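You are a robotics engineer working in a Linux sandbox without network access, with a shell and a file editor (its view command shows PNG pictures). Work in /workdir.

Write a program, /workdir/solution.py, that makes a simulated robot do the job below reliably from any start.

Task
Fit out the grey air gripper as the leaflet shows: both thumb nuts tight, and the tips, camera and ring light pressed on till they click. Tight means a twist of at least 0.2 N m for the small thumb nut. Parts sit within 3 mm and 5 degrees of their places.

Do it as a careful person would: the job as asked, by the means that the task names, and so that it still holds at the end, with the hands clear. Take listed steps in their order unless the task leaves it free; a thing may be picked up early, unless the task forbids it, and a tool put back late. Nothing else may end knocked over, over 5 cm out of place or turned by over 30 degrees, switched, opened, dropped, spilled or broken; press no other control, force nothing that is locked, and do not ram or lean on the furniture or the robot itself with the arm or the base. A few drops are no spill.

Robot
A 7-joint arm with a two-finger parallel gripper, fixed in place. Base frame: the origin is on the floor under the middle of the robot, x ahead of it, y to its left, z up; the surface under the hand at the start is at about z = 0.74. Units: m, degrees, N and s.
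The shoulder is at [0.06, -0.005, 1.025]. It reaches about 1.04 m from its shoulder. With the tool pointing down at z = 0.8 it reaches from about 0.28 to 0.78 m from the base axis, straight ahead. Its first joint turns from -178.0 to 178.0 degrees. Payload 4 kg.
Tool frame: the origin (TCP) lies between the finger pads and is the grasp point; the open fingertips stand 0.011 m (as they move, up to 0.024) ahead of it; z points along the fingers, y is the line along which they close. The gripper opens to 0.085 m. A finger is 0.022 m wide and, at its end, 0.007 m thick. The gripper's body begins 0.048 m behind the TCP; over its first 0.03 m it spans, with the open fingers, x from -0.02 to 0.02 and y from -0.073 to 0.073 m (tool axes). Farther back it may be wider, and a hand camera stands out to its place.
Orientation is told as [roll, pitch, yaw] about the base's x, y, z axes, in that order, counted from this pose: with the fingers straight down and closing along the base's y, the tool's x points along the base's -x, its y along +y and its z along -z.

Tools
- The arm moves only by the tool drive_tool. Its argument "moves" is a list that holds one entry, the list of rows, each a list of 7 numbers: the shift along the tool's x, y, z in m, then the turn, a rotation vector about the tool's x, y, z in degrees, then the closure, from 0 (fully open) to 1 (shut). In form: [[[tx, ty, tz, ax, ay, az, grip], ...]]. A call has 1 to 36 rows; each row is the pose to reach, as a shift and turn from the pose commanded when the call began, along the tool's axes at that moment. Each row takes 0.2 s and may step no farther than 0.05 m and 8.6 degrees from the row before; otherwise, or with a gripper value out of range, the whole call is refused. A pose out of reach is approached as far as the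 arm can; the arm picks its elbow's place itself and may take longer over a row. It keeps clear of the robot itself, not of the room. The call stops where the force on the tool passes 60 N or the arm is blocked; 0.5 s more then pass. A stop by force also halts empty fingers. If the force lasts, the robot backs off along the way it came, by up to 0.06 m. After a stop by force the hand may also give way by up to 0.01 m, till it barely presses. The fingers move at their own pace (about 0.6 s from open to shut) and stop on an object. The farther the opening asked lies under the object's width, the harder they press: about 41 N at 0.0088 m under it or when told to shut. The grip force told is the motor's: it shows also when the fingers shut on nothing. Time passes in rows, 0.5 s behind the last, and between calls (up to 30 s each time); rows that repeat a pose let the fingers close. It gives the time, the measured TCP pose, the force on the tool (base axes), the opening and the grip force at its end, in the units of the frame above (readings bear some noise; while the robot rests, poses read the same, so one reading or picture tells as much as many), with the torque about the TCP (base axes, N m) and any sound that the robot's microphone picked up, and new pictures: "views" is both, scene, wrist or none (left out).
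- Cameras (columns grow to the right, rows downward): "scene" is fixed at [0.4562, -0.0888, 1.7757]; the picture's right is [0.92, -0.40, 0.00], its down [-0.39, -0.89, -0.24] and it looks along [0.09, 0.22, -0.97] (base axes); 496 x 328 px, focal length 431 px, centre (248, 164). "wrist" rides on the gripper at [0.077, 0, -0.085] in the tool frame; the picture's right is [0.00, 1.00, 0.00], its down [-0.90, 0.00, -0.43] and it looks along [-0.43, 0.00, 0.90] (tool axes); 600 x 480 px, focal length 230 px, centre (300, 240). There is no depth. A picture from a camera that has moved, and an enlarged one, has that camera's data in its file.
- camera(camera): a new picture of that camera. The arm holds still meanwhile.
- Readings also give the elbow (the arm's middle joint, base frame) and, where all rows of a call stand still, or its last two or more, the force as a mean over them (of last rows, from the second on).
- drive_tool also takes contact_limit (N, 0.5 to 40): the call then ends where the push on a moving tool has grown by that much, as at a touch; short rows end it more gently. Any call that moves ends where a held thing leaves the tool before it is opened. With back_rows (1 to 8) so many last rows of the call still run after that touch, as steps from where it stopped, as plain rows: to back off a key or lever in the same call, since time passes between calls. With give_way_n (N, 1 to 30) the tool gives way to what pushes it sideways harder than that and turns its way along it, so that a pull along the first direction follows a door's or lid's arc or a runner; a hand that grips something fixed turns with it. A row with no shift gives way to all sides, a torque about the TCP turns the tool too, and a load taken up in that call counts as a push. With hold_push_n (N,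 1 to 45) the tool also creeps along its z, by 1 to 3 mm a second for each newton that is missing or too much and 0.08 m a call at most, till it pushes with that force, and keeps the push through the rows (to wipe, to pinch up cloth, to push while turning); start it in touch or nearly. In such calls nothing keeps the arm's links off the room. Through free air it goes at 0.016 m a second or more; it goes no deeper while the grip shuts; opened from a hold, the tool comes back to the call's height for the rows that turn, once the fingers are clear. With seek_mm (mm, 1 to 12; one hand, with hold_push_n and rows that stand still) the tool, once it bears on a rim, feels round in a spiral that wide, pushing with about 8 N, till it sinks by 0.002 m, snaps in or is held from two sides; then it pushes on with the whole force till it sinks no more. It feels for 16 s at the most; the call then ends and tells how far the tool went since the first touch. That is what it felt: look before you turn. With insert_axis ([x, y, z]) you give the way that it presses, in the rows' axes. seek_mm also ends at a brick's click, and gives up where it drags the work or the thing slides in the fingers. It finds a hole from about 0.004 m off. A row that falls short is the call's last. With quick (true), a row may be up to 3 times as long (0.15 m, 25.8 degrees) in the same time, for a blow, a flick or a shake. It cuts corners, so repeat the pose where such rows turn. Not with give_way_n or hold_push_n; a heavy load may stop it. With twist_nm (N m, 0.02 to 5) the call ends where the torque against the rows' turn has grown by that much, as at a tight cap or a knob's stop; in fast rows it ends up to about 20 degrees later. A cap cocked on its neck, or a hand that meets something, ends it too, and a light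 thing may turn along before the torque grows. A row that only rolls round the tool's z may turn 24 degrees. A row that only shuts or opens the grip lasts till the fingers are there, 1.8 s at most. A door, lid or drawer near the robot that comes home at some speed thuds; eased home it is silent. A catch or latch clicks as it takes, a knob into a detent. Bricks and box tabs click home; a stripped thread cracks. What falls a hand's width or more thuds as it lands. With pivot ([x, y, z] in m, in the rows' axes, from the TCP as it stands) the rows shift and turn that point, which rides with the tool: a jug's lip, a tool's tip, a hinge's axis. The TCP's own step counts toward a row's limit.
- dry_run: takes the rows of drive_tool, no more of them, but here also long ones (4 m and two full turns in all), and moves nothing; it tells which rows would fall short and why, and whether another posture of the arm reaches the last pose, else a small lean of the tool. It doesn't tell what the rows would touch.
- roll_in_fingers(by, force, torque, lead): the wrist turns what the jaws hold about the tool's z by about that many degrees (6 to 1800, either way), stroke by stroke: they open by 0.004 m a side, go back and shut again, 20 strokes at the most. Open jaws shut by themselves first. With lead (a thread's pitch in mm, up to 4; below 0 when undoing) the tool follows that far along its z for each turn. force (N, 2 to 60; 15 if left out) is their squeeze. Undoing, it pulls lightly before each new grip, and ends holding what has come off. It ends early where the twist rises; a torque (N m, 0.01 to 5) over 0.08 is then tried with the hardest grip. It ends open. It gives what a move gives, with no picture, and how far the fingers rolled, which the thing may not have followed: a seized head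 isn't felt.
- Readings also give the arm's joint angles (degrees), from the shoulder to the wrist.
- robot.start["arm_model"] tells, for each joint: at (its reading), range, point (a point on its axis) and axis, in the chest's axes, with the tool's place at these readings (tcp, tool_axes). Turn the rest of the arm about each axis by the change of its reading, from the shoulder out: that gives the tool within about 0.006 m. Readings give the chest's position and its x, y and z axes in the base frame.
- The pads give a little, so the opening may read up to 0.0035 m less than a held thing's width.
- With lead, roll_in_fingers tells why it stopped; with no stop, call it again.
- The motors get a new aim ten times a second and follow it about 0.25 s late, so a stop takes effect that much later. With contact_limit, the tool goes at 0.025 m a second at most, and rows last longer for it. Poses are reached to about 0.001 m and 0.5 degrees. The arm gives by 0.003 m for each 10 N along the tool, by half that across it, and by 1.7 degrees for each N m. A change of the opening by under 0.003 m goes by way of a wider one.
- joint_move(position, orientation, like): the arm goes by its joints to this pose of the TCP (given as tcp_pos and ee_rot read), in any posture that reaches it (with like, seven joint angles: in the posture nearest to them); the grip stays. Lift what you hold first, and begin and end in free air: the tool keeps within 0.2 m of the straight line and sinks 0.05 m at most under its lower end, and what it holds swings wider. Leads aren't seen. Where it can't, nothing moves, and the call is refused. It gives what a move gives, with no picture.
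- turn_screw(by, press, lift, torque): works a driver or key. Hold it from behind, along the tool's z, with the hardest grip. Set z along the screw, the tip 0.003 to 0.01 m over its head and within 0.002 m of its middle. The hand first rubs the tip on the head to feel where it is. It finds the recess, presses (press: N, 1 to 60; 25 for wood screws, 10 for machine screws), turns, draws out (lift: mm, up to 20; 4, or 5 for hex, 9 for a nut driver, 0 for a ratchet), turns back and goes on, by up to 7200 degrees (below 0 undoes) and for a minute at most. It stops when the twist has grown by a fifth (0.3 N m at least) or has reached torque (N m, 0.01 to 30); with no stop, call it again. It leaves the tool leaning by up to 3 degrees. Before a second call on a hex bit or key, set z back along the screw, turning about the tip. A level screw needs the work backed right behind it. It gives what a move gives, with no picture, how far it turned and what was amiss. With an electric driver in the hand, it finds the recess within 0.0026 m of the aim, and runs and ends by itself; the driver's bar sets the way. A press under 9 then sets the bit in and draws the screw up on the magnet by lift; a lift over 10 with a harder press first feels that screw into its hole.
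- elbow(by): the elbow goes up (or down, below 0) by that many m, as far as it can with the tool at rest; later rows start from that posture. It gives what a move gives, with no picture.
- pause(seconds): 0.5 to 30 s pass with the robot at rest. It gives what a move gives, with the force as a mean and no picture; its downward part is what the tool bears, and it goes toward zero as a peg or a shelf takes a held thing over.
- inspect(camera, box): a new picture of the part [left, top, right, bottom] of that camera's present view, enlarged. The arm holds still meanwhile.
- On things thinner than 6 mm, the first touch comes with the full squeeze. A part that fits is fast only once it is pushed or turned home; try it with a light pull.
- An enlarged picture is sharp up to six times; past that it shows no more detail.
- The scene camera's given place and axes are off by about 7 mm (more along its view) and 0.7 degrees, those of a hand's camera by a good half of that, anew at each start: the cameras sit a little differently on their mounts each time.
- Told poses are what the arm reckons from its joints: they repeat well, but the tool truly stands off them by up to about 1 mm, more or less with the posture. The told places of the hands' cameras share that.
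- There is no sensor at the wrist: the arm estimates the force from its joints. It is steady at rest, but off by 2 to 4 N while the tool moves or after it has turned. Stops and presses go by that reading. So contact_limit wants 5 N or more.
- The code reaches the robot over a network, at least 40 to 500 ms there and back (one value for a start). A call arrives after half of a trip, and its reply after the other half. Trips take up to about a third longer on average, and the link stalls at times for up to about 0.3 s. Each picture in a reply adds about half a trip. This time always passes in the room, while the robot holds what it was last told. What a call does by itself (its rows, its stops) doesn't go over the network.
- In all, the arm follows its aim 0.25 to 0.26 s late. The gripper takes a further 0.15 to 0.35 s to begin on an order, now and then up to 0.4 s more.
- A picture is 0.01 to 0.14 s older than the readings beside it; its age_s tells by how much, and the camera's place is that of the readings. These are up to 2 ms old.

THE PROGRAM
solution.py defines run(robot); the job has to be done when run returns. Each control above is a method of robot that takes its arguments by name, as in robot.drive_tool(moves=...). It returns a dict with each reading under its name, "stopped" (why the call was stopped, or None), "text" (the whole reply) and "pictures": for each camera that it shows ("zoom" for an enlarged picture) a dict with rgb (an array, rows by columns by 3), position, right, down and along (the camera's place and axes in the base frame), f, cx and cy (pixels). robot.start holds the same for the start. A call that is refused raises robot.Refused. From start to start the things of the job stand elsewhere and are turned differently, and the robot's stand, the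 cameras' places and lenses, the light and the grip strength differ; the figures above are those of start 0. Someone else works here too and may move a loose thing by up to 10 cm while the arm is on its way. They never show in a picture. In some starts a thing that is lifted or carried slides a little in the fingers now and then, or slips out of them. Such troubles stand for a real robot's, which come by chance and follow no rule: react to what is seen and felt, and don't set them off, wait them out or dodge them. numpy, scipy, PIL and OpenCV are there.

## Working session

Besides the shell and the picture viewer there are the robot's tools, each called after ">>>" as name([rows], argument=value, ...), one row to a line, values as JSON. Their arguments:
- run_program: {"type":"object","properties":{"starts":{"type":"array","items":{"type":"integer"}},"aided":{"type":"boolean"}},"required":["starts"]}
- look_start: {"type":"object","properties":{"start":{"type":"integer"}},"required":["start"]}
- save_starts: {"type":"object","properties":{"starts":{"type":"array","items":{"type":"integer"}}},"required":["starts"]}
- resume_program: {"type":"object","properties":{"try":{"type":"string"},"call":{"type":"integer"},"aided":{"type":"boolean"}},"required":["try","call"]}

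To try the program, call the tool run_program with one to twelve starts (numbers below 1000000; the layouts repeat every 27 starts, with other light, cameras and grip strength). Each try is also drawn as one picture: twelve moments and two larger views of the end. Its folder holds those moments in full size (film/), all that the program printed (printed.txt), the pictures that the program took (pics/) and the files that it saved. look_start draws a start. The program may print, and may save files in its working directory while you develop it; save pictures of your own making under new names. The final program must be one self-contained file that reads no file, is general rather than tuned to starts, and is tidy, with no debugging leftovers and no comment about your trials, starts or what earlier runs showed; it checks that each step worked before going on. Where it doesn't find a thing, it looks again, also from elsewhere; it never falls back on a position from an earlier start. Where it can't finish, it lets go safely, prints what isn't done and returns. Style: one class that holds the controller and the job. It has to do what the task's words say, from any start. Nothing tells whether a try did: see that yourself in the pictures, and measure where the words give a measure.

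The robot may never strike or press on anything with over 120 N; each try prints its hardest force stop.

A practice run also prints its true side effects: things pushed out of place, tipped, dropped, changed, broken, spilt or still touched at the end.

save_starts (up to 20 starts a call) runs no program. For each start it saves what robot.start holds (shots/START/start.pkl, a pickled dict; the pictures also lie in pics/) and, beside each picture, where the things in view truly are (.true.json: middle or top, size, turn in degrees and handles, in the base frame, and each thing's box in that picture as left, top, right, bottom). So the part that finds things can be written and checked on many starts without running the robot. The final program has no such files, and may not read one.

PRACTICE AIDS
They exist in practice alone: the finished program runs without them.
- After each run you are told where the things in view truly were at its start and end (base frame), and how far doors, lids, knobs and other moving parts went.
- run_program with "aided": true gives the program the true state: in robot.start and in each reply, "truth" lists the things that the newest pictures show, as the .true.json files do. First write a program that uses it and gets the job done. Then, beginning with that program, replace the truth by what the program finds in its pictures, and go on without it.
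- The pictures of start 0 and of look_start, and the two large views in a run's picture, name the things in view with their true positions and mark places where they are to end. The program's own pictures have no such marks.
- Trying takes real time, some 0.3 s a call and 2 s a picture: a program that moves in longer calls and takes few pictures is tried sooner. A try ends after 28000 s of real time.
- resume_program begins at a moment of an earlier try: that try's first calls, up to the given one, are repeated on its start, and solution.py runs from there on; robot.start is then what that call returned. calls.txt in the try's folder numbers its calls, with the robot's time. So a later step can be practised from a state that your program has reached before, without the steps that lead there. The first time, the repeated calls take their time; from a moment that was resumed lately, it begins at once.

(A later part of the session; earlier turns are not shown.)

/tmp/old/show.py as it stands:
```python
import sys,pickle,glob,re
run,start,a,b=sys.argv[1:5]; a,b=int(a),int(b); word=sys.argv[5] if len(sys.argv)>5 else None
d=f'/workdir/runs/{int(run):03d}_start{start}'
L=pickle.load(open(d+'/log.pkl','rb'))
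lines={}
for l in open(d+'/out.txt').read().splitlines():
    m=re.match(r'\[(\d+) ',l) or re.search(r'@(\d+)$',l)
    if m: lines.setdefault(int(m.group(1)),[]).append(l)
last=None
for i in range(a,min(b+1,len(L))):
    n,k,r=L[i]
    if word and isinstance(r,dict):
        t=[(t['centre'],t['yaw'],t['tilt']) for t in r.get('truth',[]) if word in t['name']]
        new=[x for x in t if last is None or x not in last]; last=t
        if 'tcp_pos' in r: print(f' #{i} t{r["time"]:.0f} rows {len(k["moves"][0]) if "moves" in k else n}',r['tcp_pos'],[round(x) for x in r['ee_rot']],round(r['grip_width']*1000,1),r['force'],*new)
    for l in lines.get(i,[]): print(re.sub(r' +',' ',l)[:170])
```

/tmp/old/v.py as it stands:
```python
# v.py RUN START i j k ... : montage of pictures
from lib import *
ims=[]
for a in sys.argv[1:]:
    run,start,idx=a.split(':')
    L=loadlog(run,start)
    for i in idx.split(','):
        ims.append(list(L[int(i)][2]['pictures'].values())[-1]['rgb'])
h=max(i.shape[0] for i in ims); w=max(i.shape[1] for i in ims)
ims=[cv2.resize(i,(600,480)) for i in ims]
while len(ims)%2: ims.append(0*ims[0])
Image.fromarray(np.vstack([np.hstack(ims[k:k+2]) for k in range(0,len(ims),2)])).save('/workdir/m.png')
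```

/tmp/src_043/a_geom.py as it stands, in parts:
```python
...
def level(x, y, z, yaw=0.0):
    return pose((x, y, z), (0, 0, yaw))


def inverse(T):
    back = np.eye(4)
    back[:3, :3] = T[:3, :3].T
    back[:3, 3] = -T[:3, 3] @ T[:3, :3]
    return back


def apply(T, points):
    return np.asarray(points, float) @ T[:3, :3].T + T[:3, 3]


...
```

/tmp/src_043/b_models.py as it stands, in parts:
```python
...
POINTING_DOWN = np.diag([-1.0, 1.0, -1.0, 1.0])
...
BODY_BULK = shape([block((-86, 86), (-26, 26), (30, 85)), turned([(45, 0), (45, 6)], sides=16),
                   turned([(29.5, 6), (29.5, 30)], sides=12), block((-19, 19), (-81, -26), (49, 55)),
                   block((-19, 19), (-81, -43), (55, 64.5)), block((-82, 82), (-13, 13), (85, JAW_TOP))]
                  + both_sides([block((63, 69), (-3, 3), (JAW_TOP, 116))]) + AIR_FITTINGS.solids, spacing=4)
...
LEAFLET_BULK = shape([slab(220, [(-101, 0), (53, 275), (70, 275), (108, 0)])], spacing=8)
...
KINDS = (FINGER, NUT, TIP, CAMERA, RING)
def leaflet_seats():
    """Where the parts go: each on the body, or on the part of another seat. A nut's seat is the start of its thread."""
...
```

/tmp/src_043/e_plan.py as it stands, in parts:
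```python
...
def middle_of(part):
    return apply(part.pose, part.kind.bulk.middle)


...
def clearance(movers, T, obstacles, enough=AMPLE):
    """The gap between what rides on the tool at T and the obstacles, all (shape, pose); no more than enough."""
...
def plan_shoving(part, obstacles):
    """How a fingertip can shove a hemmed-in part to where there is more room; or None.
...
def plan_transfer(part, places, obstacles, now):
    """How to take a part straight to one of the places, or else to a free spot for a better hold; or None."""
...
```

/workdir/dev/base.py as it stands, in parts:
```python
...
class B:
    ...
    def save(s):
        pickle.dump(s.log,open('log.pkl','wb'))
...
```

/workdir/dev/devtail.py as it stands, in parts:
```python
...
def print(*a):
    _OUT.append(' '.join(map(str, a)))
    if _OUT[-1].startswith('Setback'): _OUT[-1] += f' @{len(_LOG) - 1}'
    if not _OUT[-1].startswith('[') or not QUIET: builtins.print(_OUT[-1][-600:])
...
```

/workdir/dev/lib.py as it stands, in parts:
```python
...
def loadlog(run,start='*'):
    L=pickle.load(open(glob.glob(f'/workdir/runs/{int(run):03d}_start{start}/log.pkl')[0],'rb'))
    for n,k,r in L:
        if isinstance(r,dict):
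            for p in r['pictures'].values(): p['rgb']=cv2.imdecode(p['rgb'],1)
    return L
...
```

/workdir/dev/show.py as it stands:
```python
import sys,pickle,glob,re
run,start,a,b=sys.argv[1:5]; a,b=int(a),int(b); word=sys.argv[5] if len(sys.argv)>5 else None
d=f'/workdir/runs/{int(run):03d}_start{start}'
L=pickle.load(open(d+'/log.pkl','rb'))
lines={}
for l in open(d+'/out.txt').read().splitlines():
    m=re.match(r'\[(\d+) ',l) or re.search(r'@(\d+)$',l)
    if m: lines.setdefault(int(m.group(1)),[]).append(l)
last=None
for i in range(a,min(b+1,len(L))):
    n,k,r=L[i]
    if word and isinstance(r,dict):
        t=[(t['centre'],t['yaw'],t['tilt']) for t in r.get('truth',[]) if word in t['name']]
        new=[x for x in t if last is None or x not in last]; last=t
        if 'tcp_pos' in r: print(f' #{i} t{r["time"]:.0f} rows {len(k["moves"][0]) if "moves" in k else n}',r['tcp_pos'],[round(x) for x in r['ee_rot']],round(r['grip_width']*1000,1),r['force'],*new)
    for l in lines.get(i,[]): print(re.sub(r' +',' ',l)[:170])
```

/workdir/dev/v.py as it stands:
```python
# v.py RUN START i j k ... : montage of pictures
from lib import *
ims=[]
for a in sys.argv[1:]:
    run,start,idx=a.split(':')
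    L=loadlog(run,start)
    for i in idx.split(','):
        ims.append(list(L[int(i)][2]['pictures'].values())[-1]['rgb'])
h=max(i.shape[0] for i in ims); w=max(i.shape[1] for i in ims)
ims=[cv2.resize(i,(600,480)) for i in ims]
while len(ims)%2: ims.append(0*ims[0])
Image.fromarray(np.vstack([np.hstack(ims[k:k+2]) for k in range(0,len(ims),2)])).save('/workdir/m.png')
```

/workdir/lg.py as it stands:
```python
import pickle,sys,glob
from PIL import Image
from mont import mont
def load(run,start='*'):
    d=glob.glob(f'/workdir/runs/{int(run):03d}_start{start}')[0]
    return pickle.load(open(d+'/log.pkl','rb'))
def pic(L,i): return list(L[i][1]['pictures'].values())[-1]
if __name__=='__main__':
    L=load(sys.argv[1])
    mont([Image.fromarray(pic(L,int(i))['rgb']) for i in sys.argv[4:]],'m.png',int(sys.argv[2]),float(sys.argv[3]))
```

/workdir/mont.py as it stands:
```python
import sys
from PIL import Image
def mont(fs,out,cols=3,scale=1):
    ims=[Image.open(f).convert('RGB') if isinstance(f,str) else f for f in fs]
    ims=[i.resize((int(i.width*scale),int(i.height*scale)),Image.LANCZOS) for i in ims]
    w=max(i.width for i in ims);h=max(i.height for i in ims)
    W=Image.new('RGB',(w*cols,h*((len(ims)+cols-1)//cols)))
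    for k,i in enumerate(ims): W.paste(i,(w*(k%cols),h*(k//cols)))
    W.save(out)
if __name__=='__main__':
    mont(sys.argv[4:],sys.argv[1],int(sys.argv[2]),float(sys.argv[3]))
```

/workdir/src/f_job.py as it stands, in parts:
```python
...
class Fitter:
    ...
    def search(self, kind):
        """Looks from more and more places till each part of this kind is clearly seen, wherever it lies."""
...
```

```bash
cd /workdir/dev && export OMP_NUM_THREADS=1 OPENBLAS_NUM_THREADS=1 && python show.py 43 220 185 215 | cut -c1-220; cat > t5.py <<'E'
from lib import *
run,st,a,b=map(int,sys.argv[1:5]); name=sys.argv[5]
L=loadlog(run,st)
for i in range(a,min(b,len(L))):
    n,k,r=L[i]
    if isinstance(r,str): print(i,n,r); continue
    print(i,n,np.array(r.get('tcp_pos',[0]))*1000,r.get('ee_rot'),r.get('grip_width'),r.get('gripper_force'),r.get('force'),r.get('heard'),[(np.array(t['centre'])*1000,t['tilt'],t.get('turn')) for t in r.get('truth',[]) if name in t['name']] if r['pictures'] else '')
E
python t5.py 43 220 190 212 camera; (python state.py /tmp/src_043 43 220 206 >/dev/null 2>&1 &) 
```

```text
[188 486s] seated [-0.22 0. 0. ] 0.00 0.70
[188 486s] pick camera [527.52 38.61 740. ] cost 3.93 w 20 lean 0.00 roll -9.45 room 6.00 [0. 0. 3.] [0. 0. 3.] direct
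[192 491s] part [527.27 38.56 740. ] [ 0. 0. 24.31] 0.92 (0.82, 0.89)
[192 491s] rival [527.27 38.56 740. ] [ 0. 0. 24.28] 0.92
[196 499s] grip 19.60 [ 0.03 -0.76 -0.29] [2.1, 0.1, -1.6]
[198 504s] ! ['stopped in row 7: the held thing left the tool; the commanded pose is now the measured one']
Setback: the camera slipped @199
Setback: the hand can't get at the camera @205
Setback: the hand can't get at the camera @210
Setback: the hand can't get at the camera @215
190 drive_tool [527.7  39.1 845.4] [0.0, -0.3, 175.1] 0.0228 0.1 [-0.4, -0.4, 1.0] None 
191 camera [0] None None None None None [(array([527.,  39., 767.]), 0, None)]
192 inspect [0] None None None None None [(array([527.,  39., 767.]), 0, None)]
193 drive_tool [527.8  39.2 845.7] [0.0, -0.3, 175.1] 0.0296 0.0 [0.4, 0.2, 0.4] None 
194 drive_tool [526.8  39.  808.7] [0.0, -0.3, 174.6] 0.0296 0.0 [-1.2, 1.7, 0.4] None 
195 drive_tool [527.4  37.8 804.9] [0.1, 0.2, 174.1] 0.0296 0.1 [2.0, -0.4, -1.8] None 
196 drive_tool [527.3  37.8 805. ] [-0.3, 0.3, 174.1] 0.0196 39.2 [2.1, 0.1, -1.6] None 
197 drive_tool [527.   38.5 838.7] [-0.3, 0.4, 174.1] 0.0196 40.0 [0.6, -1.2, -1.2] None 
198 drive_tool [538.  100.8 888.3] [0.5, 0.0, 150.3] 0.0 32.7 [0.6, -1.6, -1.9] None 
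199 drive_tool [538.1 100.6 888.5] [0.4, 0.0, 150.3] 0.0 32.2 [-0.4, -0.9, -0.1] None 
200 drive_tool [538.1 100.5 888.6] [-0.1, 0.0, 150.3] 0.0 31.9 [-0.2, -1.6, 0.2] None 
201 drive_tool [538.1 100.5 888.6] [-0.1, 0.0, 150.3] 0.006 0.2 [-0.2, -1.9, 0.1] None 
202 drive_tool [538.7 100.8 989.7] [-0.1, 0.0, 150.3] 0.006 0.0 [0.7, -0.5, -1.5] None 
203 drive_tool [ 535.3  102.9 1020.3] [-0.1, 0.0, 150.3] 0.006 0.1 [0.9, -1.6, -0.7] None 
204 drive_tool [ 535.2  102.7 1020.1] [0.3, 0.0, 150.3] 0.0852 0.0 [0.2, -1.3, 0.5] None 
205 camera [0] None None None None None [(array([547.,  67., 760.]), 85, None)]
206 drive_tool [ 535.3  102.7 1020.1] [0.3, 0.0, 150.3] 0.0852 0.0 [-0.4, -1.5, -0.9] None 
207 drive_tool [ 535.3  102.7 1020.1] [0.3, 0.0, 150.3] 0.0852 0.1 [-0.1, -1.4, -0.9] None 
208 drive_tool [ 535.3  102.7 1020.1] [0.3, 0.0, 150.3] 0.0852 0.1 [-0.3, -1.6, -1.1] None 
209 drive_tool [ 531.9  104.6 1020.3] [0.3, 0.1, 150.3] 0.0852 0.1 [0.7, -2.7, -1.7] None 
210 camera [0] None None None None None [(array([547.,  67., 760.]), 85, None)]
211 drive_tool [ 532.   104.6 1020.3] [0.3, 0.0, 150.3] 0.0852 0.1 [-0.8, -0.3, -1.1] None 
```

```bash
cd /workdir/dev && export OMP_NUM_THREADS=1 OPENBLAS_NUM_THREADS=1 && python - <<'E'
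from lib import *
L=loadlog(43,220)
a=L[191][2]['pictures']['wrist']['rgb']; b=L[205][2]['pictures']['wrist']['rgb']
print([t for t in L[205][2]['truth'] if 'camera' in t['name']])
Image.fromarray(np.hstack([cv2.resize(a,(750,600)),cv2.resize(b[80:280,175:425],(750,600),interpolation=cv2.INTER_CUBIC)])).save('/workdir/m.png')
E
```

```text
[{'name': 'small camera', 'centre': [0.547, 0.067, 0.76], 'size': [0.029, 0.029, 0.055], 'yaw': -175.0, 'tilt': 85, 'foot_top_z': [0.74, 0.779]}]
```

View /workdir/m.png

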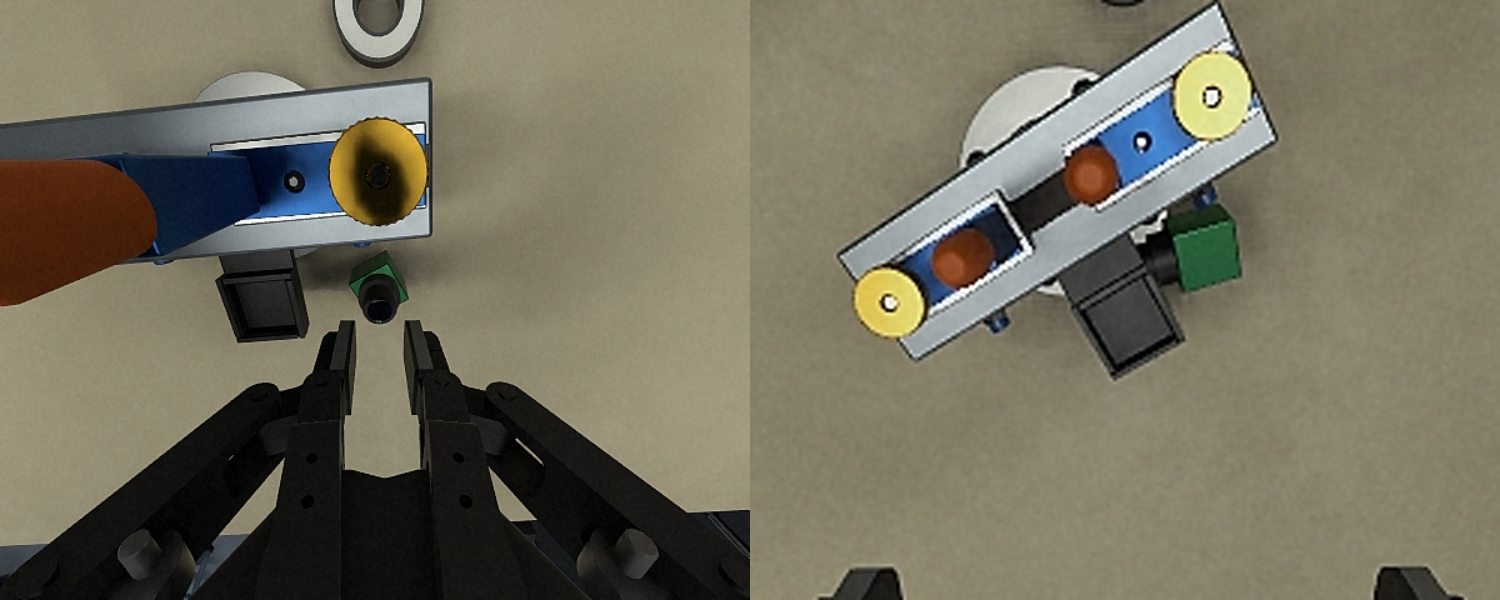

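```bash
cd /workdir/dev && cat t_shove.py t_lying.py mkresume.py; ls /tmp/state_43*
```

```text
from lib import *
def show(F,part,obs):
    t=time.time(); p=plan_shoving(part,obs); B=inverse(F.body)
    print('part',apply(B@part.pose,part.kind.bulk.middle),'%.0fs'%(time.time()-t),end=' ')
    if p: print('cost %.1f'%(p.cost),'open',p.opening,'A',(B@p.tool)[:3,3],'stroke',B[:3,:3]@p.stroke,'z',(B@p.tool)[:3,2],'x',(B@p.tool)[:3,0],'gap %.1f'%p.room,'span',[round(length(arm_at(T)[1]-SHOULDER)) for T in (p.tool,pose(p.stroke)@p.tool)],p.coming.sidestep,'strain',strain(p.tool),wrist_bend(p.tool)[:,2],'blind',blindness(p.coming.hover, apply(part.pose, part.kind.bulk.points[::4]), obs),flush=True)
    else: print(None,flush=True)
    return p
if __name__=='__main__':
  if sys.argv[1]=='24':
    F,L=restore(38,24,159); part=F.known(TIP)[0]; part.pose=F.body@level(-70,31,0)
    show(F,part,F.obstacles(part)[:2]); show(F,part,F.obstacles(part)[:2]+[(NUT.bulk,F.body@level(-113,-35,0))]); show(F,part,F.obstacles(part))
  else:
    F,L=restore(38,22,134); print([(p.kind.name,(inverse(F.body)@p.pose)[:3,3],p.pose[2,2]) for p in F.loose])
    part=Record(kind=NUT,pose=level(673,-106,740)); show(F,part,F.obstacles(part)[:5])
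from lib import *
K={k.name:k for k in KINDS}
out=pickle.load(open('layouts2.pkl','rb'))
kind,r,seed,n=K[sys.argv[1]],int(sys.argv[2]),int(sys.argv[3]),int(sys.argv[4]); rng=np.random.default_rng(seed)
for _ in range(n):
    i=rng.integers(27); B,Lf,ps=out[i]; seats=leaflet_seats()
    for s in seats:
        if KINDS.index(s.kind)<KINDS.index(kind): s.pose=(s.host.pose if s.host else B)@s.local
    obs=[(BODY_BULK,B),(LEAFLET_BULK,Lf)]+[(s.kind.bulk,s.pose) for s in seats if s.pose is not None]+[(K[n].bulk,T) for n,T in ps if KINDS.index(K[n])>KINDS.index(kind)]
    places=[Record(seat=s,pose=(s.host.pose if s.host else B)@s.local@sp) for s in seats if s.kind is kind for sp in kind.spins]
    while True:
        T=level(*apply(B,(rng.uniform(-250,250),rng.uniform(-280,100),0))[:2],0,rng.uniform(0,360))@kind.rests[r]
        if clearance([(kind.bulk,np.eye(4))],T,obs)>0.5: break
    part=Record(kind=kind,pose=T); now=B@level(0,0,250,-90)@POINTING_DOWN; print(i,(inverse(B)@T)[:2,3].round(),end=': ')
    for k in range(4):
        t=time.time(); p=plan_transfer(part,places,obs,now)
        if not p: print('NONE',end=''); break
        q=plan_placing(kind,p.hold.width,p.hold.pose,p.places,obs,p.tool)
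        print('[%.0fs cost %.0f w%d lean %.0f>%.0f tilt %.0f]'%(time.time()-t,p.cost,p.hold.width,angle_between(p.tool[:3,2],-UP),angle_between(q.tool[:3,2],-UP),angle_between(q.place.pose[:3,2],UP)),end=' ')
        if p.places is places: break
        part.pose=q.place.pose
    print(flush=True)
# appends a hook that restores the Fitter's state when resuming
import glob,pickle,base64,sys,numpy as np
S={}
for f in glob.glob('/tmp/state_*.pkl'):
    _,run,st,i=f[:-4].split('_')
    if int(run)<28: continue
    L=pickle.load(open(f'/workdir/runs/{int(run):03d}_start{st}/log.pkl','rb'))
    if 'time' in L[int(i)-1][2]:
        d=pickle.load(open(f,'rb')); S[f]=(L[int(i)-1][2].get('tcp_pos',[9,9,9]),d)
open('/workdir/solution.py','a').write(f'''
import base64
_S = pickle.loads(base64.b64decode({base64.b64encode(pickle.dumps(S))!r}))
_init = Fitter.__init__
def _resumed(self, robot):
    if 'wrist' not in (robot.start.get('pictures') or {{}}): robot.start = {{**robot.start, 'pictures': robot.camera(camera='wrist')['pictures']}}
    _init(self, robot)
    d = min(_S.values(), key=lambda s: length(np.subtract(s[0], robot.start['tcp_pos'])))[1]; K = {{k.name: k for k in KINDS}}
    self.body, self.leaflet, self.mount, self.table = (d[k] for k in 'body leaflet mount table'.split())
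    self.loose = [Record(kind=K[n], pose=T, score=s, rivals=[], stray=False, sure=s > .38, dev=0) for n, T, s in d['loose']]
    for s, (T, f) in zip(self.seats, d['seats']): s.pose, s.fast = T, f
    self.surveyed, self.opening = True, self.width
    self.catches = sum(s.fast and s.kind.snaps for s in self.seats)
    self.n0 = sum(s.fast for s in self.seats)
    self.back_off(False)
Fitter.__init__ = _resumed
_adv = Fitter.advance
def _advance(self):
    if sum(s.fast for s in self.seats) > self.n0: self.finished = True
    else: _adv(self)
Fitter.advance = _advance
MAX_CALLS = 220
''')
/tmp/state_43_220_206.pkl
```

```bash
cd /workdir/dev && for a in "224 27 62" "224 178 240" "228 285 312" "230 115 140" "231 178 198"; do echo "== $a"; python show.py 43 $a | cut -c1-190; done
```

```text
== 224 27 62
[27 61s] ! ['stopped in row 2: the held thing left the tool; the commanded pose is now the measured one']
Setback: the finger slipped @27
[38 83s] pick finger [768.21 248.65 750.02] cost 9.51 w 6 lean 13.00 roll 35.84 room 6.00 [0. 0. 3.] [0. 0. 3.] REGRASP
[43 92s] part [769.72 248.74 750.02] [-90.3 20.63 -19.92] 0.87 (0.52, 0.88)
[43 92s] rival [769.72 248.74 750.02] [-90.3 20.63 -19.92] 0.87
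[46 101s] grip 0.00 [ 0.34 -0.97 -0.36] [1.1, 0.5, 0.0]
Setback: the fingers missed the finger @48
[54 114s] pick finger [534.28 183.98 740. ] cost 0.74 w 16 lean 0.00 roll 112.19 room 6.00 [0. 0. 3.] [0. 0. 3.] direct
[59 122s] part [533.51 184.86 740. ] [ 0. 0. -43.53] 1.00 (0.82, 0.89)
[62 131s] grip 16.10 [ 0.54 0.43 -0.21] [0.8, 0.1, -0.5]
== 224 178 240
Setback: the thumb nut slipped @178
[184 470s] pick thumb nut [653.39 103.07 740. ] cost 1.45 w 26 lean 15.00 roll -128.16 room 6.00 [0. 0. 3.] [0. 0. 3.] direct
[189 478s] part [652.9 101.85 740. ] [ 0. 0. -0.77] 1.00 (0.89, 0.98)
[192 486s] grip 25.20 [ 0.38 -0.19 -0.29] [1.0, 0.7, -0.9]
[195 491s] held [ 1.46 -0.1 -0.24] [-0. 4.77 -0. ] 1.00
[195 491s] held slid [ 0.93 -0.08 0.46] 1.00
[197 493s] held [ 0.02 0. -0.01] [0. 0.12 0. ] 1.00
[197 493s] seat [-0.06 -0.5 -0.49] 0.09 0.73
[199 497s] lower [1.35 0.27 8.13] [2.2, 0.9, 0.6] True 0
[202 500s] held [-2.1 0.02 0.14] [-0. 0.2 -0. ] 1.00
[202 500s] held slid [-0.65 -0.05 -1.85] 1.00
[202 500s] seat [ 0.01 -0.44 -0.44] 0.11 0.74
[204 505s] lower [0.11 0.06 4.96] [0.2, -0.8, 0.0] True 0
[207 508s] held [ 0.02 0. -0.09] [0. 0.02 0. ] 1.00
[207 508s] seat [ 0.11 -0.48 -0.37] 0.16 0.72
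[209 512s] lower [-0.27 0.31 5.27] [0.1, -0.9, -0.5] True 0
[212 515s] held [ 0.07 -0. -0.09] [ 0. 0.03 -0. ] 1.00
[212 515s] seat [-0.18 -0.27 -0.32] 0.10 0.71
[214 519s] lower [ 0.59 -1.24 5.39] [-0.5, 0.9, -1.0] True 0
[217 522s] held [ 0.06 -0.01 -0.09] [0. 0.01 0. ] 1.00
[217 522s] seat [ 0.06 -0.55 -0.37] 0.12 0.72
[219 527s] lower [-0.5 0.4 5.3] [-0.7, -0.5, 0.7] True 0
[222 530s] held [ 0.06 0.01 -0.08] [ 0. -0.02 0. ] 1.00
[222 530s] seat [-0.08 -0.35 -0.41] 0.08 0.73
[224 534s] lower [ 0.82 -0.59 5.39] [-1.2, -0.1, -0.1] True 0
[227 537s] held [ 0.06 -0. -0.08] [-0. 0.01 0. ] 1.00
[227 537s] seat [-0.2 -0.5 -0.43] 0.08 0.71
[229 541s] lower [ 0.52 -0.05 5.47] [0.2, 0.6, 0.2] True 0
[232 544s] held [ 0.06 -0.01 -0.08] [ 0. -0.01 -0. ] 1.00
[232 544s] seat [ 0.06 -0.57 -0.4 ] 0.10 0.71
[234 548s] lower [-0.44 -0.27 4.09] [-0.9, -0.2, -1.2] True 0
Setback: the thumb nut does not go onto its seat @235
== 228 285 312
[285 742s] bear [-0.3 6. 0.3] [-21.6 -24.1 7.1] 0.00 0
[286 745s] thumb [np.float64(0.27802804225569405), np.float64(0.27662354745964934)]
[290 751s] seat [-0.11 0.47 -0.28] 0.46 0.61
[291 751s] seated [ 0.02 -0.17 -2.16] 0.00 1.00
[291 751s] nut left -1.16 True
[291 751s] pick rubber tip [551.71 141.56 740. ] cost 1.69 w 15 lean 0.00 roll -105.59 room 6.00 [0. 0. 3.] [0. 0. 3.] direct
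[296 760s] part [551.76 141.78 740. ] [ 0. 0. -0.32] 0.82 (0.94, 0.94)
[296 760s] rival [551.76 141.78 740. ] [0. 0. 1.44] 0.84
[299 768s] grip 0.00 [ 0.24 -0.78 0.13] [-1.5, -0.6, -0.5]
Setback: the fingers missed the rubber tip @301
[307 781s] pick rubber tip [575.95 225.9 740. ] cost 1.43 w 15 lean 0.00 roll -99.76 room 6.00 [0. 0. 3.] [0. 0. 3.] direct
[312 790s] part [575.29 224.51 740. ] [ 0. 0. -1.64] 0.86 (0.92, 0.96)
[312 790s] rival [575.29 224.52 740. ] [ 0. 0. -0.84] 0.86
== 230 115 140
[115 330s] bear [-2. 6.3 -1.7] [-14. -24.5 5.2] 0.00 0
[116 333s] thumb [np.float64(0.22720530600373), np.float64(0.22919770486597474)]
[119 338s] seat [-0.34 -0.18 -0.05] 0.14 0.83
[120 338s] seated [ 0.05 -0.07 -1.53] 0.00 0.98
[120 338s] nut left -0.53 True
[120 338s] pick thumb nut [695.82 34.3 740. ] cost 0.51 w 26 lean 0.00 roll 86.50 room 6.00 [0. 0. 3.] [0. 0. 3.] direct
[124 345s] part [695.91 33.72 740. ] [ 0. 0. -0.54] 1.00 (0.88, 0.92)
[128 356s] grip 0.00 [ 0.19 -0.02 0.57] [0.4, 1.1, -1.4]
Setback: the fingers missed the thumb nut @130
[136 370s] pick thumb nut [795.22 33.88 740. ] cost 1.52 w 26 lean 7.00 roll 11.50 room 6.00 [0. 0. 3.] [0. 0. 3.] direct
== 231 178 198
[178 473s] seated [-0.03 -0.88 0. ] 0.00 0.81
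[178 473s] pick camera [780.26 137.52 740. ] cost 3.03 w 29 lean 15.00 roll 15.02 room 6.00 [0. 0. 3.] [0. 0. 3.] direct
[182 480s] part [780. 137.11 740. ] [ 0. 0. 26.73] 0.88 (0.91, 0.75)
[182 480s] rival [780. 137.13 740. ] [ 0. 0. 26.71] 0.89
[186 488s] grip 0.00 [ 0.23 -0.1 0.33] [-0.8, 0.3, 0.7]
Setback: the fingers missed the camera @188
[194 499s] pick camera [858.76 92.18 740. ] cost 7.82 w 20 lean 30.00 roll 145.97 room 6.00 [0. 0. 3.] [0. 0. 3.] REGRASP
```

```bash
cd /workdir/dev && export OMP_NUM_THREADS=1 OPENBLAS_NUM_THREADS=1 && python t5.py 43 224 188 236 nut | cut -c1-200; python show.py 43 224 236 275 | cut -c1-170;  python v.py 43:224:195,202,207,232
```

```text
188 camera [0] None None None None None [(array([653., 102., 747.]), 0, None), (array([700., 266., 850.]), 0, None)]
189 inspect [0] None None None None None [(array([653., 102., 747.]), 0, None), (array([700., 266., 850.]), 0, None)]
190 drive_tool [650.7  97.9 770.5] [-0.3, -15.3, 59.9] 0.0364 0.2 [1.2, -2.6, 1.1] None 
191 drive_tool [650.9  97.7 766.6] [0.3, -14.9, 59.8] 0.0364 0.1 [0.4, 0.2, -0.6] None 
192 drive_tool [651.   97.7 766.8] [0.3, -14.9, 59.8] 0.0252 34.2 [1.0, 0.7, -0.9] None 
193 drive_tool [650.1  98.  800.7] [-0.1, -14.7, 60.4] 0.0252 33.7 [-0.7, 0.5, -1.7] None 
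194 drive_tool [697.7 129.8 900.9] [-0.2, -15.3, 60.4] 0.0252 33.3 [-0.2, 1.3, -0.5] None 
195 inspect [0] None None None None None [(array([700., 134., 882.]), 4, None), (array([700., 266., 850.]), 0, None)]
196 drive_tool [696.5 129.2 900.9] [-0.1, -19.4, 60.0] 0.0252 33.9 [0.8, 0.5, -1.5] None 
197 inspect [0] None None None None None [(array([700., 134., 882.]), 1, None), (array([700., 266., 850.]), 0, None)]
198 drive_tool [696.5 129.  884.9] [0.3, -20.0, 60.4] 0.0252 33.8 [-2.1, -0.5, 0.8] None 
199 drive_tool [698.1 128.9 883.8] [-0.5, -20.0, 60.6] 0.0252 33.3 [2.2, 0.9, 0.6] None 
200 drive_tool [696.8 129.2 898.5] [-0.3, -19.8, 60.6] 0.0252 33.5 [2.0, 1.6, -1.4] None 
201 drive_tool [696.8 129.4 902.3] [0.5, -19.4, 59.8] 0.0252 34.0 [1.1, 2.1, -2.3] None 
202 inspect [0] None None None None None [(array([700., 134., 884.]), 0, None), (array([700., 266., 850.]), 0, None)]
203 drive_tool [696.2 126.4 886.9] [-0.2, -20.0, 60.4] 0.0252 34.2 [0.4, -0.1, 1.9] None 
204 drive_tool [695.9 126.9 882. ] [-0.4, -20.3, 60.5] 0.0252 34.1 [0.2, -0.8, 0.0] None 
205 drive_tool [697.2 129.1 903. ] [0.2, -20.0, 60.3] 0.0252 34.3 [-0.7, -0.7, -1.6] None 
206 drive_tool [695.7 127.7 902.6] [-0.3, -19.8, 60.5] 0.0252 33.9 [-0.9, -0.7, -1.4] None 
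207 inspect [0] None None None None None [(array([699., 133., 884.]), 0, None), (array([700., 266., 850.]), 0, None)]
208 drive_tool [695.1 125.4 886.5] [0.2, -20.0, 60.3] 0.0252 33.9 [0.3, 1.2, 0.3] None 
209 drive_tool [695.  126.  882.3] [-0.3, -20.3, 60.6] 0.0252 33.8 [0.1, -0.9, -0.5] None 
210 drive_tool [696.  127.7 902.2] [-0.3, -20.3, 60.6] 0.0252 34.0 [0.4, -1.5, -1.5] None 
211 drive_tool [695.3 126.8 901.8] [0.4, -20.0, 60.4] 0.0252 33.9 [0.3, -1.7, -1.3] None 
212 inspect [0] None None None None None [(array([699., 132., 883.]), 0, None), (array([700., 266., 850.]), 0, None)]
213 drive_tool [696.4 129.3 886.7] [-0.2, -19.9, 60.1] 0.0252 33.4 [-0.1, -0.2, 0.1] None 
214 drive_tool [696.9 127.  882.4] [-0.4, -20.0, 60.6] 0.0252 34.1 [-0.5, 0.9, -1.0] None 
215 drive_tool [695.8 126.5 901.9] [0.1, -20.1, 60.5] 0.0252 33.9 [0.9, -0.6, -1.4] None 
216 drive_tool [696.4 127.2 902.2] [0.1, -20.1, 60.5] 0.0252 33.3 [0.6, -0.8, -0.9] None 
217 inspect [0] None None None None None [(array([700., 133., 883.]), 0, None), (array([700., 266., 850.]), 0, None)]
218 drive_tool [694.8 127.8 885.9] [-0.2, -20.0, 60.2] 0.0252 34.2 [-0.8, 1.3, -1.2] None 
219 drive_tool [694.4 127.9 882.2] [-0.3, -20.3, 60.3] 0.0252 34.2 [-0.7, -0.5, 0.7] None 
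220 drive_tool [695.4 127.2 902. ] [0.2, -20.0, 60.0] 0.0252 33.1 [-0.1, -0.6, 0.7] None 
221 drive_tool [695.8 128.  901.5] [-0.3, -19.8, 60.7] 0.0252 33.6 [0.0, -0.8, 0.1] None 
222 inspect [0] None None None None None [(array([699., 133., 883.]), 0, None), (array([700., 266., 850.]), 0, None)]
223 drive_tool [696.6 126.3 886.7] [0.1, -20.4, 60.1] 0.0252 34.3 [1.0, 1.2, 0.6] None 
224 drive_tool [697.7 126.  882.2] [-0.1, -20.0, 60.5] 0.0252 34.0 [-1.2, -0.1, -0.1] None 
225 drive_tool [696.9 127.2 902.1] [-0.1, -20.0, 60.5] 0.0252 34.0 [-0.9, 0.2, -2.0] None 
226 drive_tool [695.2 127.2 901.4] [-0.1, -20.0, 60.5] 0.0252 34.0 [-0.6, -0.2, -1.4] None 
227 inspect [0] None None None None None [(array([699., 132., 883.]), 0, None), (array([700., 266., 850.]), 0, None)]
228 drive_tool [694.3 125.1 887.2] [0.0, -20.0, 60.0] 0.0252 33.3 [0.0, 0.2, -0.3] None 
229 drive_tool [695.  124.8 882.2] [0.0, -19.9, 60.5] 0.0252 34.0 [0.2, 0.6, 0.2] None 
230 drive_tool [696.5 127.8 901.9] [0.0, -20.0, 60.5] 0.0252 33.7 [-0.3, -0.1, -1.4] None 
231 drive_tool [695.8 126.8 901.5] [0.0, -20.0, 60.5] 0.0252 33.6 [0.2, 0.4, -1.0] None 
232 inspect [0] None None None None None [(array([699., 132., 883.]), 0, None), (array([700., 266., 850.]), 0, None)]
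233 drive_tool [697.1 130.5 886.2] [0.1, -19.9, 60.5] 0.0252 34.1 [-0.5, -0.8, 1.2] None 
234 drive_tool [696.9 129.1 880.8] [-0.1, -20.3, 60.0] 0.0252 34.0 [-0.9, -0.2, -1.2] None 
235 drive_tool [696.1 127.3 902.9] [-0.1, -20.4, 60.0] 0.0252 33.8 [-0.2, 0.3, -2.0] None 
[246 570s] pick thumb nut [541.63 -42.02 740. ] cost 0.41 w 26 lean 0.00 roll -114.88 room 6.00 [0. 0. 3.] [0. 0. 3.] direct
[251 576s] part [540.99 -43.35 740. ] [0. 0. 4.8] 1.00 (0.92, 0.95)
[254 585s] grip 25.50 [ 0.01 0.45 -0.23] [0.5, 0.6, -0.9]
[257 590s] held [ 1.19 -0.16 0.17] [0. 0.66 0. ] 1.00
[257 590s] held slid [ 0.17 -0.12 1.5 ] 1.00
[257 590s] seat [ 0.18 -0.17 -0.27] 0.17 0.83
[259 595s] lower [-0.35 -0.14 -0.74] [0.4, 0.5, -0.3] True 0
[263 599s] seated [-0.3 0.03 -0.93] 0.00 1.00
[267 607s] seat [ 0.26 -0.23 -0.24] 0.17 0.86
[268 607s] seated [-0.28 0.29 0.35] 0.00 0.99
[268 607s] nut left 5.46 False
[270 624s] strokes [699.3 133.9 877.6] [-3.0, -1.4, -0.2] 25.50 16.20
[271 638s] strokes [698.9 133.6 877.9] [-4.2, -3.2, 2.1] 25.50 15.60
[272 654s] strokes [699.5 133.9 876.1] [-2.9, -0.6, -0.9] 25.50 16.30
[273 668s] strokes [699.2 133.7 874.9] [-4.3, -2.7, 0.0] 25.50 16.00
[274 683s] strokes [699.3 133.8 874.7] [-2.8, -0.4, -0.3] 25.50 15.70
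[275 698s] strokes [699.5 134. 873.4] [-2.1, -0.7, -0.8] 25.50 16.00
```

View /workdir/m.png

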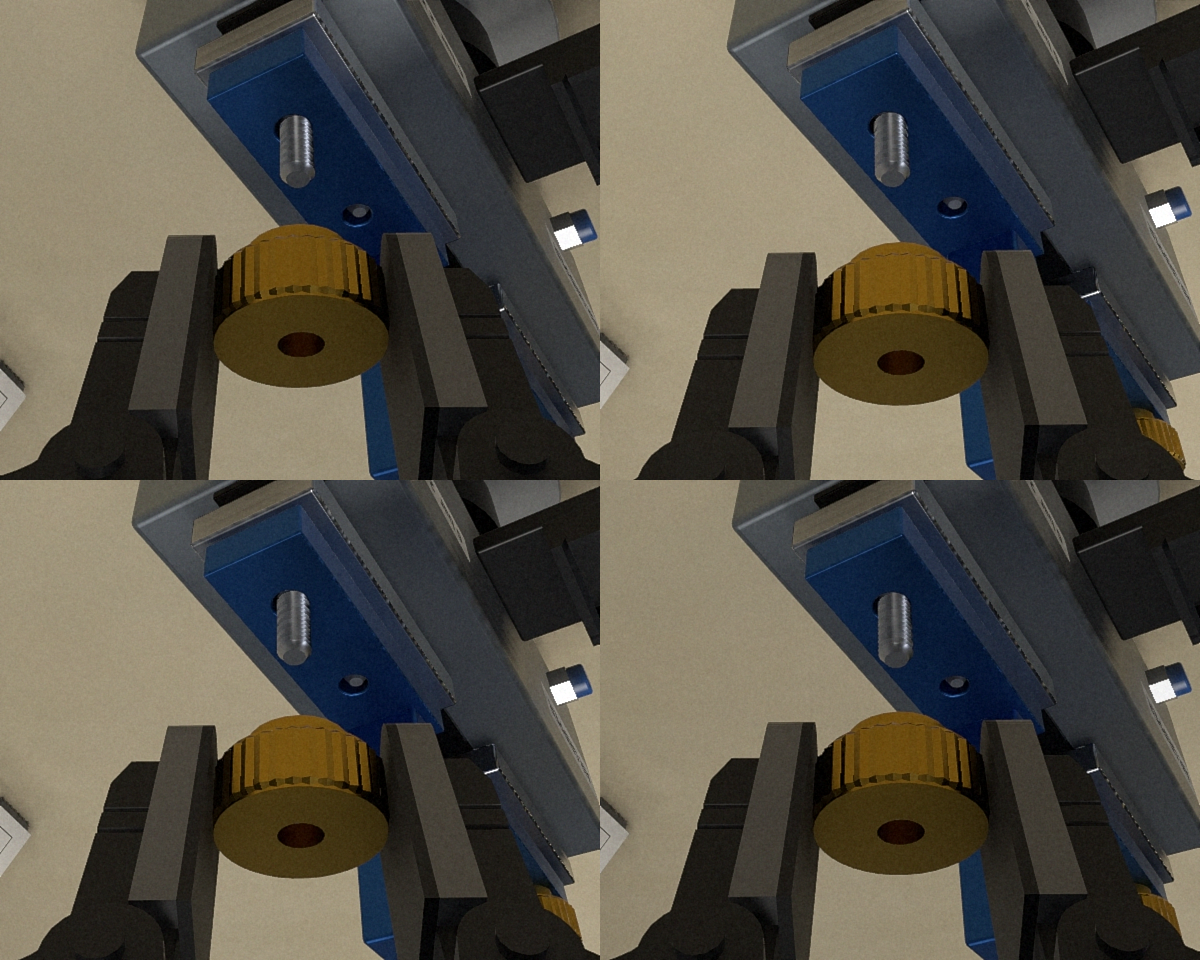

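```bash
cd /workdir/dev && python - <<'E'
import glob,re
E={'finger':21,'thumb nut':6.7,'rubber tip':11,'camera':10.6,'ring light':15}
n=0
for f in sorted(glob.glob('/workdir/runs/04[0-3]_*/out.txt')+glob.glob('/workdir/runs/03[0-9]_*/out.txt')):
    kind=None;seq=[]
    def flush():
        global n
        n+=1
        if sum('lower' in s for s in seq)>1 and direct: print(f[14:-8],kind,E[kind],' | '.join(seq))
    direct=False
    for l in open(f):
        m=re.search(r'\] pick ([a-z ]+) \[',l)
        if m or 'seated' in l or 'Setback' in l:
            flush(); seq=[]; direct=False
            if m: kind=m[1]; direct='direct' in l
        m=re.search(r'lower (\[[^\]]*\])',l)
        if m: seq.append('lower'+re.sub(' +',' ',m[1]))
        m=re.search(r'held (\[[^\]]*\])',l)
        if m and max(abs(float(x)) for x in m[1][1:-1].split())>0.8: seq.append('held'+re.sub(' +',' ',m[1]))
E
```

```text
036_start54 thumb nut 6.7 held[ 1.97 -0.47 0.39] | lower[0.28 0.37 6.35] | lower[0.03 0.03 6.08] | lower[-0.42 -0.06 6.18] | lower[-0.17 -0.33 6.12] | lower[0.62 0.08 6.03] | lower[-0.66 -0.27 6.08] | lower[ 0.24 0.12 -6.7 ]
036_start56 finger 21 lower[ 1.11 0.1 20.98] | held[ 0.52 -0.03 -1.46] | lower[ 0.04 -0.06 -0.2 ]
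036_start57 finger 21 held[ 2.39 -0.54 1.19] | lower[ 0.45 0.31 23.86] | held[-2.86 0.98 -0.16] | lower[-0.15 -0.18 -0.1 ]
036_start61 finger 21 lower[ 0.41 0.34 22.53] | held[-3.06 0.02 -0.43] | lower[-0.15 -0.71 -0.34]
036_start62 thumb nut 6.7 lower[0.66 0.17 6.9 ] | lower[-0.06 -0.17 -0.53]
036_start62 rubber tip 11 lower[ 1.11 -0.27 10.84] | lower[ 0.01 -0.21 4.75]
036_start64 thumb nut 6.7 lower[0.51 0.17 5.26] | held[0.82 0.01 0.13] | lower[ 1.05 -0.01 7.69] | held[-1.31 -0.01 -0.16] | lower[ 1.07 -0.87 -0.33]
038_start24 finger 21 lower[-0.39 -0.2 20.64] | lower[ 0.41 0.16 -0.08]
038_start26 camera 10.6 held[1.51 0.33 0.75] | lower[ 0.05 0.17 12.26] | held[-1.91 -0.05 -0.06] | lower[ 0.39 -0.37 7.73] | held[0.86 0.01 0.43] | lower[0.15 0.04 9.06] | lower[ 0.23 0.3 10.76] | held[-1.03 -0.01 0.06] | lower[1.04 0.83 7.94] | lower[-0.48 -0.33 10.7 ] | lower[-0.18 -0.2 9.45] | lower[0.52 0.34 9.39]
038_start66 rubber tip 11 lower[-0.73 -0.82 8.19] | held[1.11 0.03 0.29] | lower[ 1.28 -0.42 7.84]
038_start87 thumb nut 6.7 lower[0.3 1.26 6.15] | lower[-0.26 0.46 -0.76]
040_start105 rubber tip 11 held[-1.68 0.05 -0.28] | lower[-0.07 -0.48 8.22] | lower[ 0.6 -0.52 8.44] | lower[ 0.47 -0.93 8.39] | lower[-0.15 -0.19 2.96]
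040_start32 finger 21 lower[ 0.52 -0.25 19.15] | lower[-0.52 -0.23 0.23]
040_start32 thumb nut 6.7 lower[ 0.24 -0.22 6.16] | lower[-0.12 -0.23 -0.18]
040_start37 thumb nut 6.7 lower[ 0.36 -0.95 6.94] | lower[-0.37 0.37 0.02]
040_start41 rubber tip 11 lower[ 0.22 -0.03 8.13] | lower[-0.72 -0.03 4.35]
041_start203 finger 21 lower[ 0.93 0.13 20.58] | held[-0.16 0.18 -1.28] | lower[-0.2 -0.09 0.71]
041_start203 thumb nut 6.7 lower[0.43 0.1 5.27] | lower[-0.09 -0.02 -0.37]
041_start206 finger 21 lower[ 1.55 -0.38 20.46] | lower[0.39 0.16 0.22]
041_start208 thumb nut 6.7 lower[0.25 0.6 6.56] | lower[ 0.39 -0.33 -0.51]
042_start204 finger 21 held[1.78 0.14 0.67] | lower[ 0.31 0.13 21.12] | held[-1.65 -0.01 -0.77] | lower[-0.11 0.47 0.84]
042_start204 thumb nut 6.7 lower[ 0.16 -0.19 6.04] | lower[ 0.08 -0.13 -0.04]
042_start217 finger 21 lower[ 0.85 1.04 19.95] | held[-0.86 -0.01 -0.72] | lower[-0.42 0.28 -0.18]
042_start222 finger 21 lower[ 0.83 -0.14 21.07] | lower[-0.24 -0.26 0.21]
042_start222 thumb nut 6.7 lower[0.18 0.76 7.3 ] | lower[-0.08 -1.27 -0.08]
042_start223 finger 21 lower[0.41 0.24 5.53] | lower[ 0.26 -0.08 0.17]
043_start219 finger 21 held[2.54 0.31 1.75] | lower[ 0.55 -0.73 21.08] | lower[-0.15 -0.3 0.16]
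043_start224 thumb nut 6.7 held[ 1.46 -0.1 -0.24] | lower[1.35 0.27 8.13] | held[-2.1 0.02 0.14] | lower[0.11 0.06 4.96] | lower[-0.27 0.31 5.27] | lower[ 0.59 -1.24 5.39] | lower[-0.5 0.4 5.3] | lower[ 0.82 -0.59 5.39] | lower[ 0.52 -0.05 5.47] | lower[-0.44 -0.27 4.09]
043_start229 thumb nut 6.7 held[ 1.19 -0.34 0.2 ] | lower[ 0.62 -0.25 5.88] | lower[-0.34 -0.07 -0.37]
043_start231 finger 21 lower[ 0.81 -0.01 20.55] | lower[ 0.03 0.27 -0.6 ]
043_start233 finger 21 held[ 1.73 -0.02 0.88] | lower[ 3.79 3.18 15.84] | held[-3.36 -0.01 -0.52] | lower[-0.08 -0.15 15.73] | lower[ 0.7 0.02 15.27] | lower[ 1.32 0.54 14.36] | held[-1.54 0. -0.49] | lower[ 0.37 -0.01 15.02] | lower[ 0.46 -0.28 14.71] | lower[-0.21 -0.28 -2.41]
043_start233 thumb nut 6.7 lower[ 0.14 -0.28 5.83] | lower[-0.65 -0.28 -0.13]
```

```bash
cd /workdir/dev && export OMP_NUM_THREADS=1 OPENBLAS_NUM_THREADS=1 && python show.py 43 233 15 100 | cut -c1-200 | head -50
```

```text
[17 23s] calib [ 460.3 -458.96] -135.06 [-3.56 4.28 0.84] [-0.44 0.21 0.17] [0.73 0.77 0.78 0.8 ]
[17 23s] leaflet [ 588.54 -764.01] -128.46 0.81
[17 23s] ring light [ 342.83 -406.92 740. ] [ 0. 0. -1.1] (0.9, 0.98)
[17 23s] rubber tip [ 582.54 -382.42 740. ] [0. 0. 0.92] (0.92, 0.98)
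[17 23s] thumb nut [ 421.07 -553.68 740. ] [0. 0. 0.01] (0.92, 0.95)
[17 23s] finger [ 437.35 -293.24 740. ] [ -0. -0. -167.41] (0.84, 0.94)
[17 23s] thumb nut [ 482.72 -349.91 740. ] [0. 0. 3.69] (0.92, 0.92)
[17 23s] camera [ 693.5 -354.15 740. ] [ 0. 0. 43.75] (0.94, 0.82)
[17 23s] rubber tip [ 201.62 -609.83 740. ] [ 0. 0. -1.24] (0.81, 0.97)
[17 23s] finger [ 285.19 -794.51 740. ] [ -0. -0. -123.76] (0.78, 0.92)
[17 23s] pick finger [ 437.35 -293.24 740. ] cost 0.56 w 16 lean 0.00 roll 48.12 room 6.00 [0. 0. 3.] [0. 0. 3.] direct
[22 44s] part [ 437.47 -293.07 740. ] [ -0. -0. -167.27] 1.00 (0.84, 0.92)
[25 51s] grip 16.00 [-0.14 0.34 -0.51] [2.7, -0.1, 0.9]
[28 56s] held [-0.2 0.71 -0.77] [-0. -2. -0.] 0.11
[28 56s] held slid [-1.92 0.73 -1.43] 0.08
[28 56s] held again [ 8.28 -1.06 19.3 ] [0.99 3.92 1.72] 0.72
[31 61s] held [ 1.73 -0.02 0.88] [0. 2. 0.] 0.73
[31 61s] held slid [ 1.5 -0.04 1.29] 0.74
[31 61s] seat [ 0.46 0.32 -0.07] -0.07 0.80
[33 65s] lower [ 3.79 3.18 15.84] [-1.5, 0.2, -1.6] True 0
[36 68s] held [-3.36 -0.01 -0.52] [-0. -4.41 0. ] 0.72
[36 68s] held slid [-4.25 -0.09 1.18] 0.71
[38 70s] held [-0.31 -0.01 0.22] [ 0. -0.08 0. ] 0.74
[38 70s] seat [ 0.32 0.12 -0.07] -0.01 0.82
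[40 74s] lower [-0.08 -0.15 15.73] [-1.8, 1.9, 1.7] True 0
[43 77s] held [-0.23 -0.01 0.19] [-0. -0.06 -0. ] 0.73
[43 77s] seat [ 0.13 0.19 -0.01] -0.02 0.81
[45 81s] lower [ 0.7 0.02 15.27] [0.4, -3.4, 1.7] True 0
[48 84s] held [-0.09 -0.02 0.22] [-0. 0.02 -0. ] 0.75
[48 84s] seat [ 0.42 0.05 -0.01] 0.08 0.81
[50 88s] lower [ 1.32 0.54 14.36] [0.3, 1.2, -2.2] True 0
[54 92s] held [-1.54 0. -0.49] [-0. -1.52 -0. ] 0.73
[54 92s] held slid [-1.57 0. -0.42] 0.73
[54 92s] seat [0.15 0.14 0.02] 0.05 0.82
[56 96s] lower [ 0.37 -0.01 15.02] [-0.5, 0.0, 2.0] True 0
[59 99s] held [-0.07 -0.01 0.12] [ 0. 0. -0.] 0.72
[59 99s] seat [ 0.33 0.02 -0.06] 0.03 0.81
[61 103s] lower [ 0.46 -0.28 14.71] [0.7, 0.7, 0.2] True 0
[64 106s] held [-0.55 0. -0.16] [-0. -0.53 -0. ] 0.72
[64 106s] seat [0.12 0.11 0. ] 0.02 0.82
[66 112s] lower [-0.21 -0.28 -2.41] [0.4, -3.4, 3.9] True 0
[70 116s] seated [0.62 0.16 0. ] 1.06 0.99
[70 116s] pick finger [ 285.19 -794.51 740. ] cost 5.10 w 16 lean 30.00 roll 138.85 room 6.00 [0. 0. 3.] [0. 0. 3.] direct
[74 122s] part [ 286.04 -796.85 740. ] [ -0. -0. -122.9] 0.99 (0.68, 0.91)
[78 130s] grip 16.00 [-0.26 0.22 0.36] [0.2, -2.3, -2.2]
[83 144s] held [3.9 0.71 0.82] [0. 1.66 0. ] 0.85
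[83 144s] held slid [2.94 0.65 2.65] 0.85
[85 146s] held [-0.21 0.01 0.15] [-0. -0.03 0. ] 0.86
[85 146s] seat [-0.06 0.65 -0.08] -0.14 0.93
[87 151s] lower [-0.05 -0.06 1.38] [1.1, 0.8, 3.4] True 0
```

```bash
cd /workdir/dev && export OMP_NUM_THREADS=1 OPENBLAS_NUM_THREADS=1 && cat > t_hem.py <<'E'
from lib import *
K={k.name:k for k in KINDS}
out=pickle.load(open('layouts2.pkl','rb'))
def case(seed):
    rng=np.random.default_rng(seed); kind=KINDS[seed%5]
    i=rng.integers(27); B,Lf,ps=out[i]; seats=leaflet_seats()
    for s in seats:
        if KINDS.index(s.kind)<KINDS.index(kind): s.pose=(s.host.pose if s.host else B)@s.local
    obs=[(BODY_BULK,B),(LEAFLET_BULK,Lf)]+[(s.kind.bulk,s.pose) for s in seats if s.pose is not None]
    places=[Record(seat=s,pose=(s.host.pose if s.host else B)@s.local@sp) for s in seats if s.kind is kind for sp in kind.spins]
    r={'finger':[1,2,1,2,0],'thumb nut':[0,2],'rubber tip':[1],'camera':[1,1,0],'ring light':[0,0,2]}[kind.name]; r=r[rng.integers(len(r))]
    while True:
        T=level(*apply(B,(rng.uniform(-120,120),rng.uniform(-110,70),0))[:2],0,rng.uniform(0,360))@kind.rests[r]
        if clearance([(kind.bulk,np.eye(4))],T,obs)>0.2: break
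    return i,r,B,Record(kind=kind,pose=T),places,obs
if __name__=='__main__':
  for seed in range(int(sys.argv[1]),int(sys.argv[2])):
    i,r,B,part,places,obs=case(seed); now=B@level(0,0,250,-90)@POINTING_DOWN; t=time.time()
    p=plan_transfer(part,places,obs,now); q=p or plan_shoving(part,obs)
    print(seed,part.kind.name,'rest',r,'layout',i,apply(inverse(B),middle_of(part)).round(),'grasp' if p else 'shove' if q else 'NONE',q and round(q.cost),'%.0fs'%(time.time()-t),flush=True)
E
python t_hem.py 0 50 > /tmp/h1.txt & python t_hem.py 50 100 > /tmp/h2.txt; wait; cat /tmp/h1.txt /tmp/h2.txt | grep -v grasp; cat /tmp/h1.txt /tmp/h2.txt | grep -c grasp
```

```text
7 rubber tip rest 1 layout 25 [83. 32.  8.] shove 17 17s
20 finger rest 2 layout 24 [-14. -55.   9.] shove 21 23s
53 camera rest 1 layout 20 [ 64. -26.  14.] shove 55 30s
61 thumb nut rest 0 layout 11 [65. 11.  7.] NONE None 43s
62 rubber tip rest 1 layout 12 [47. 44.  8.] NONE None 31s
68 camera rest 1 layout 13 [103.  -8.  14.] shove 40 55s
96 thumb nut rest 2 layout 22 [ 56. -11.   7.] NONE None 31s
93
```

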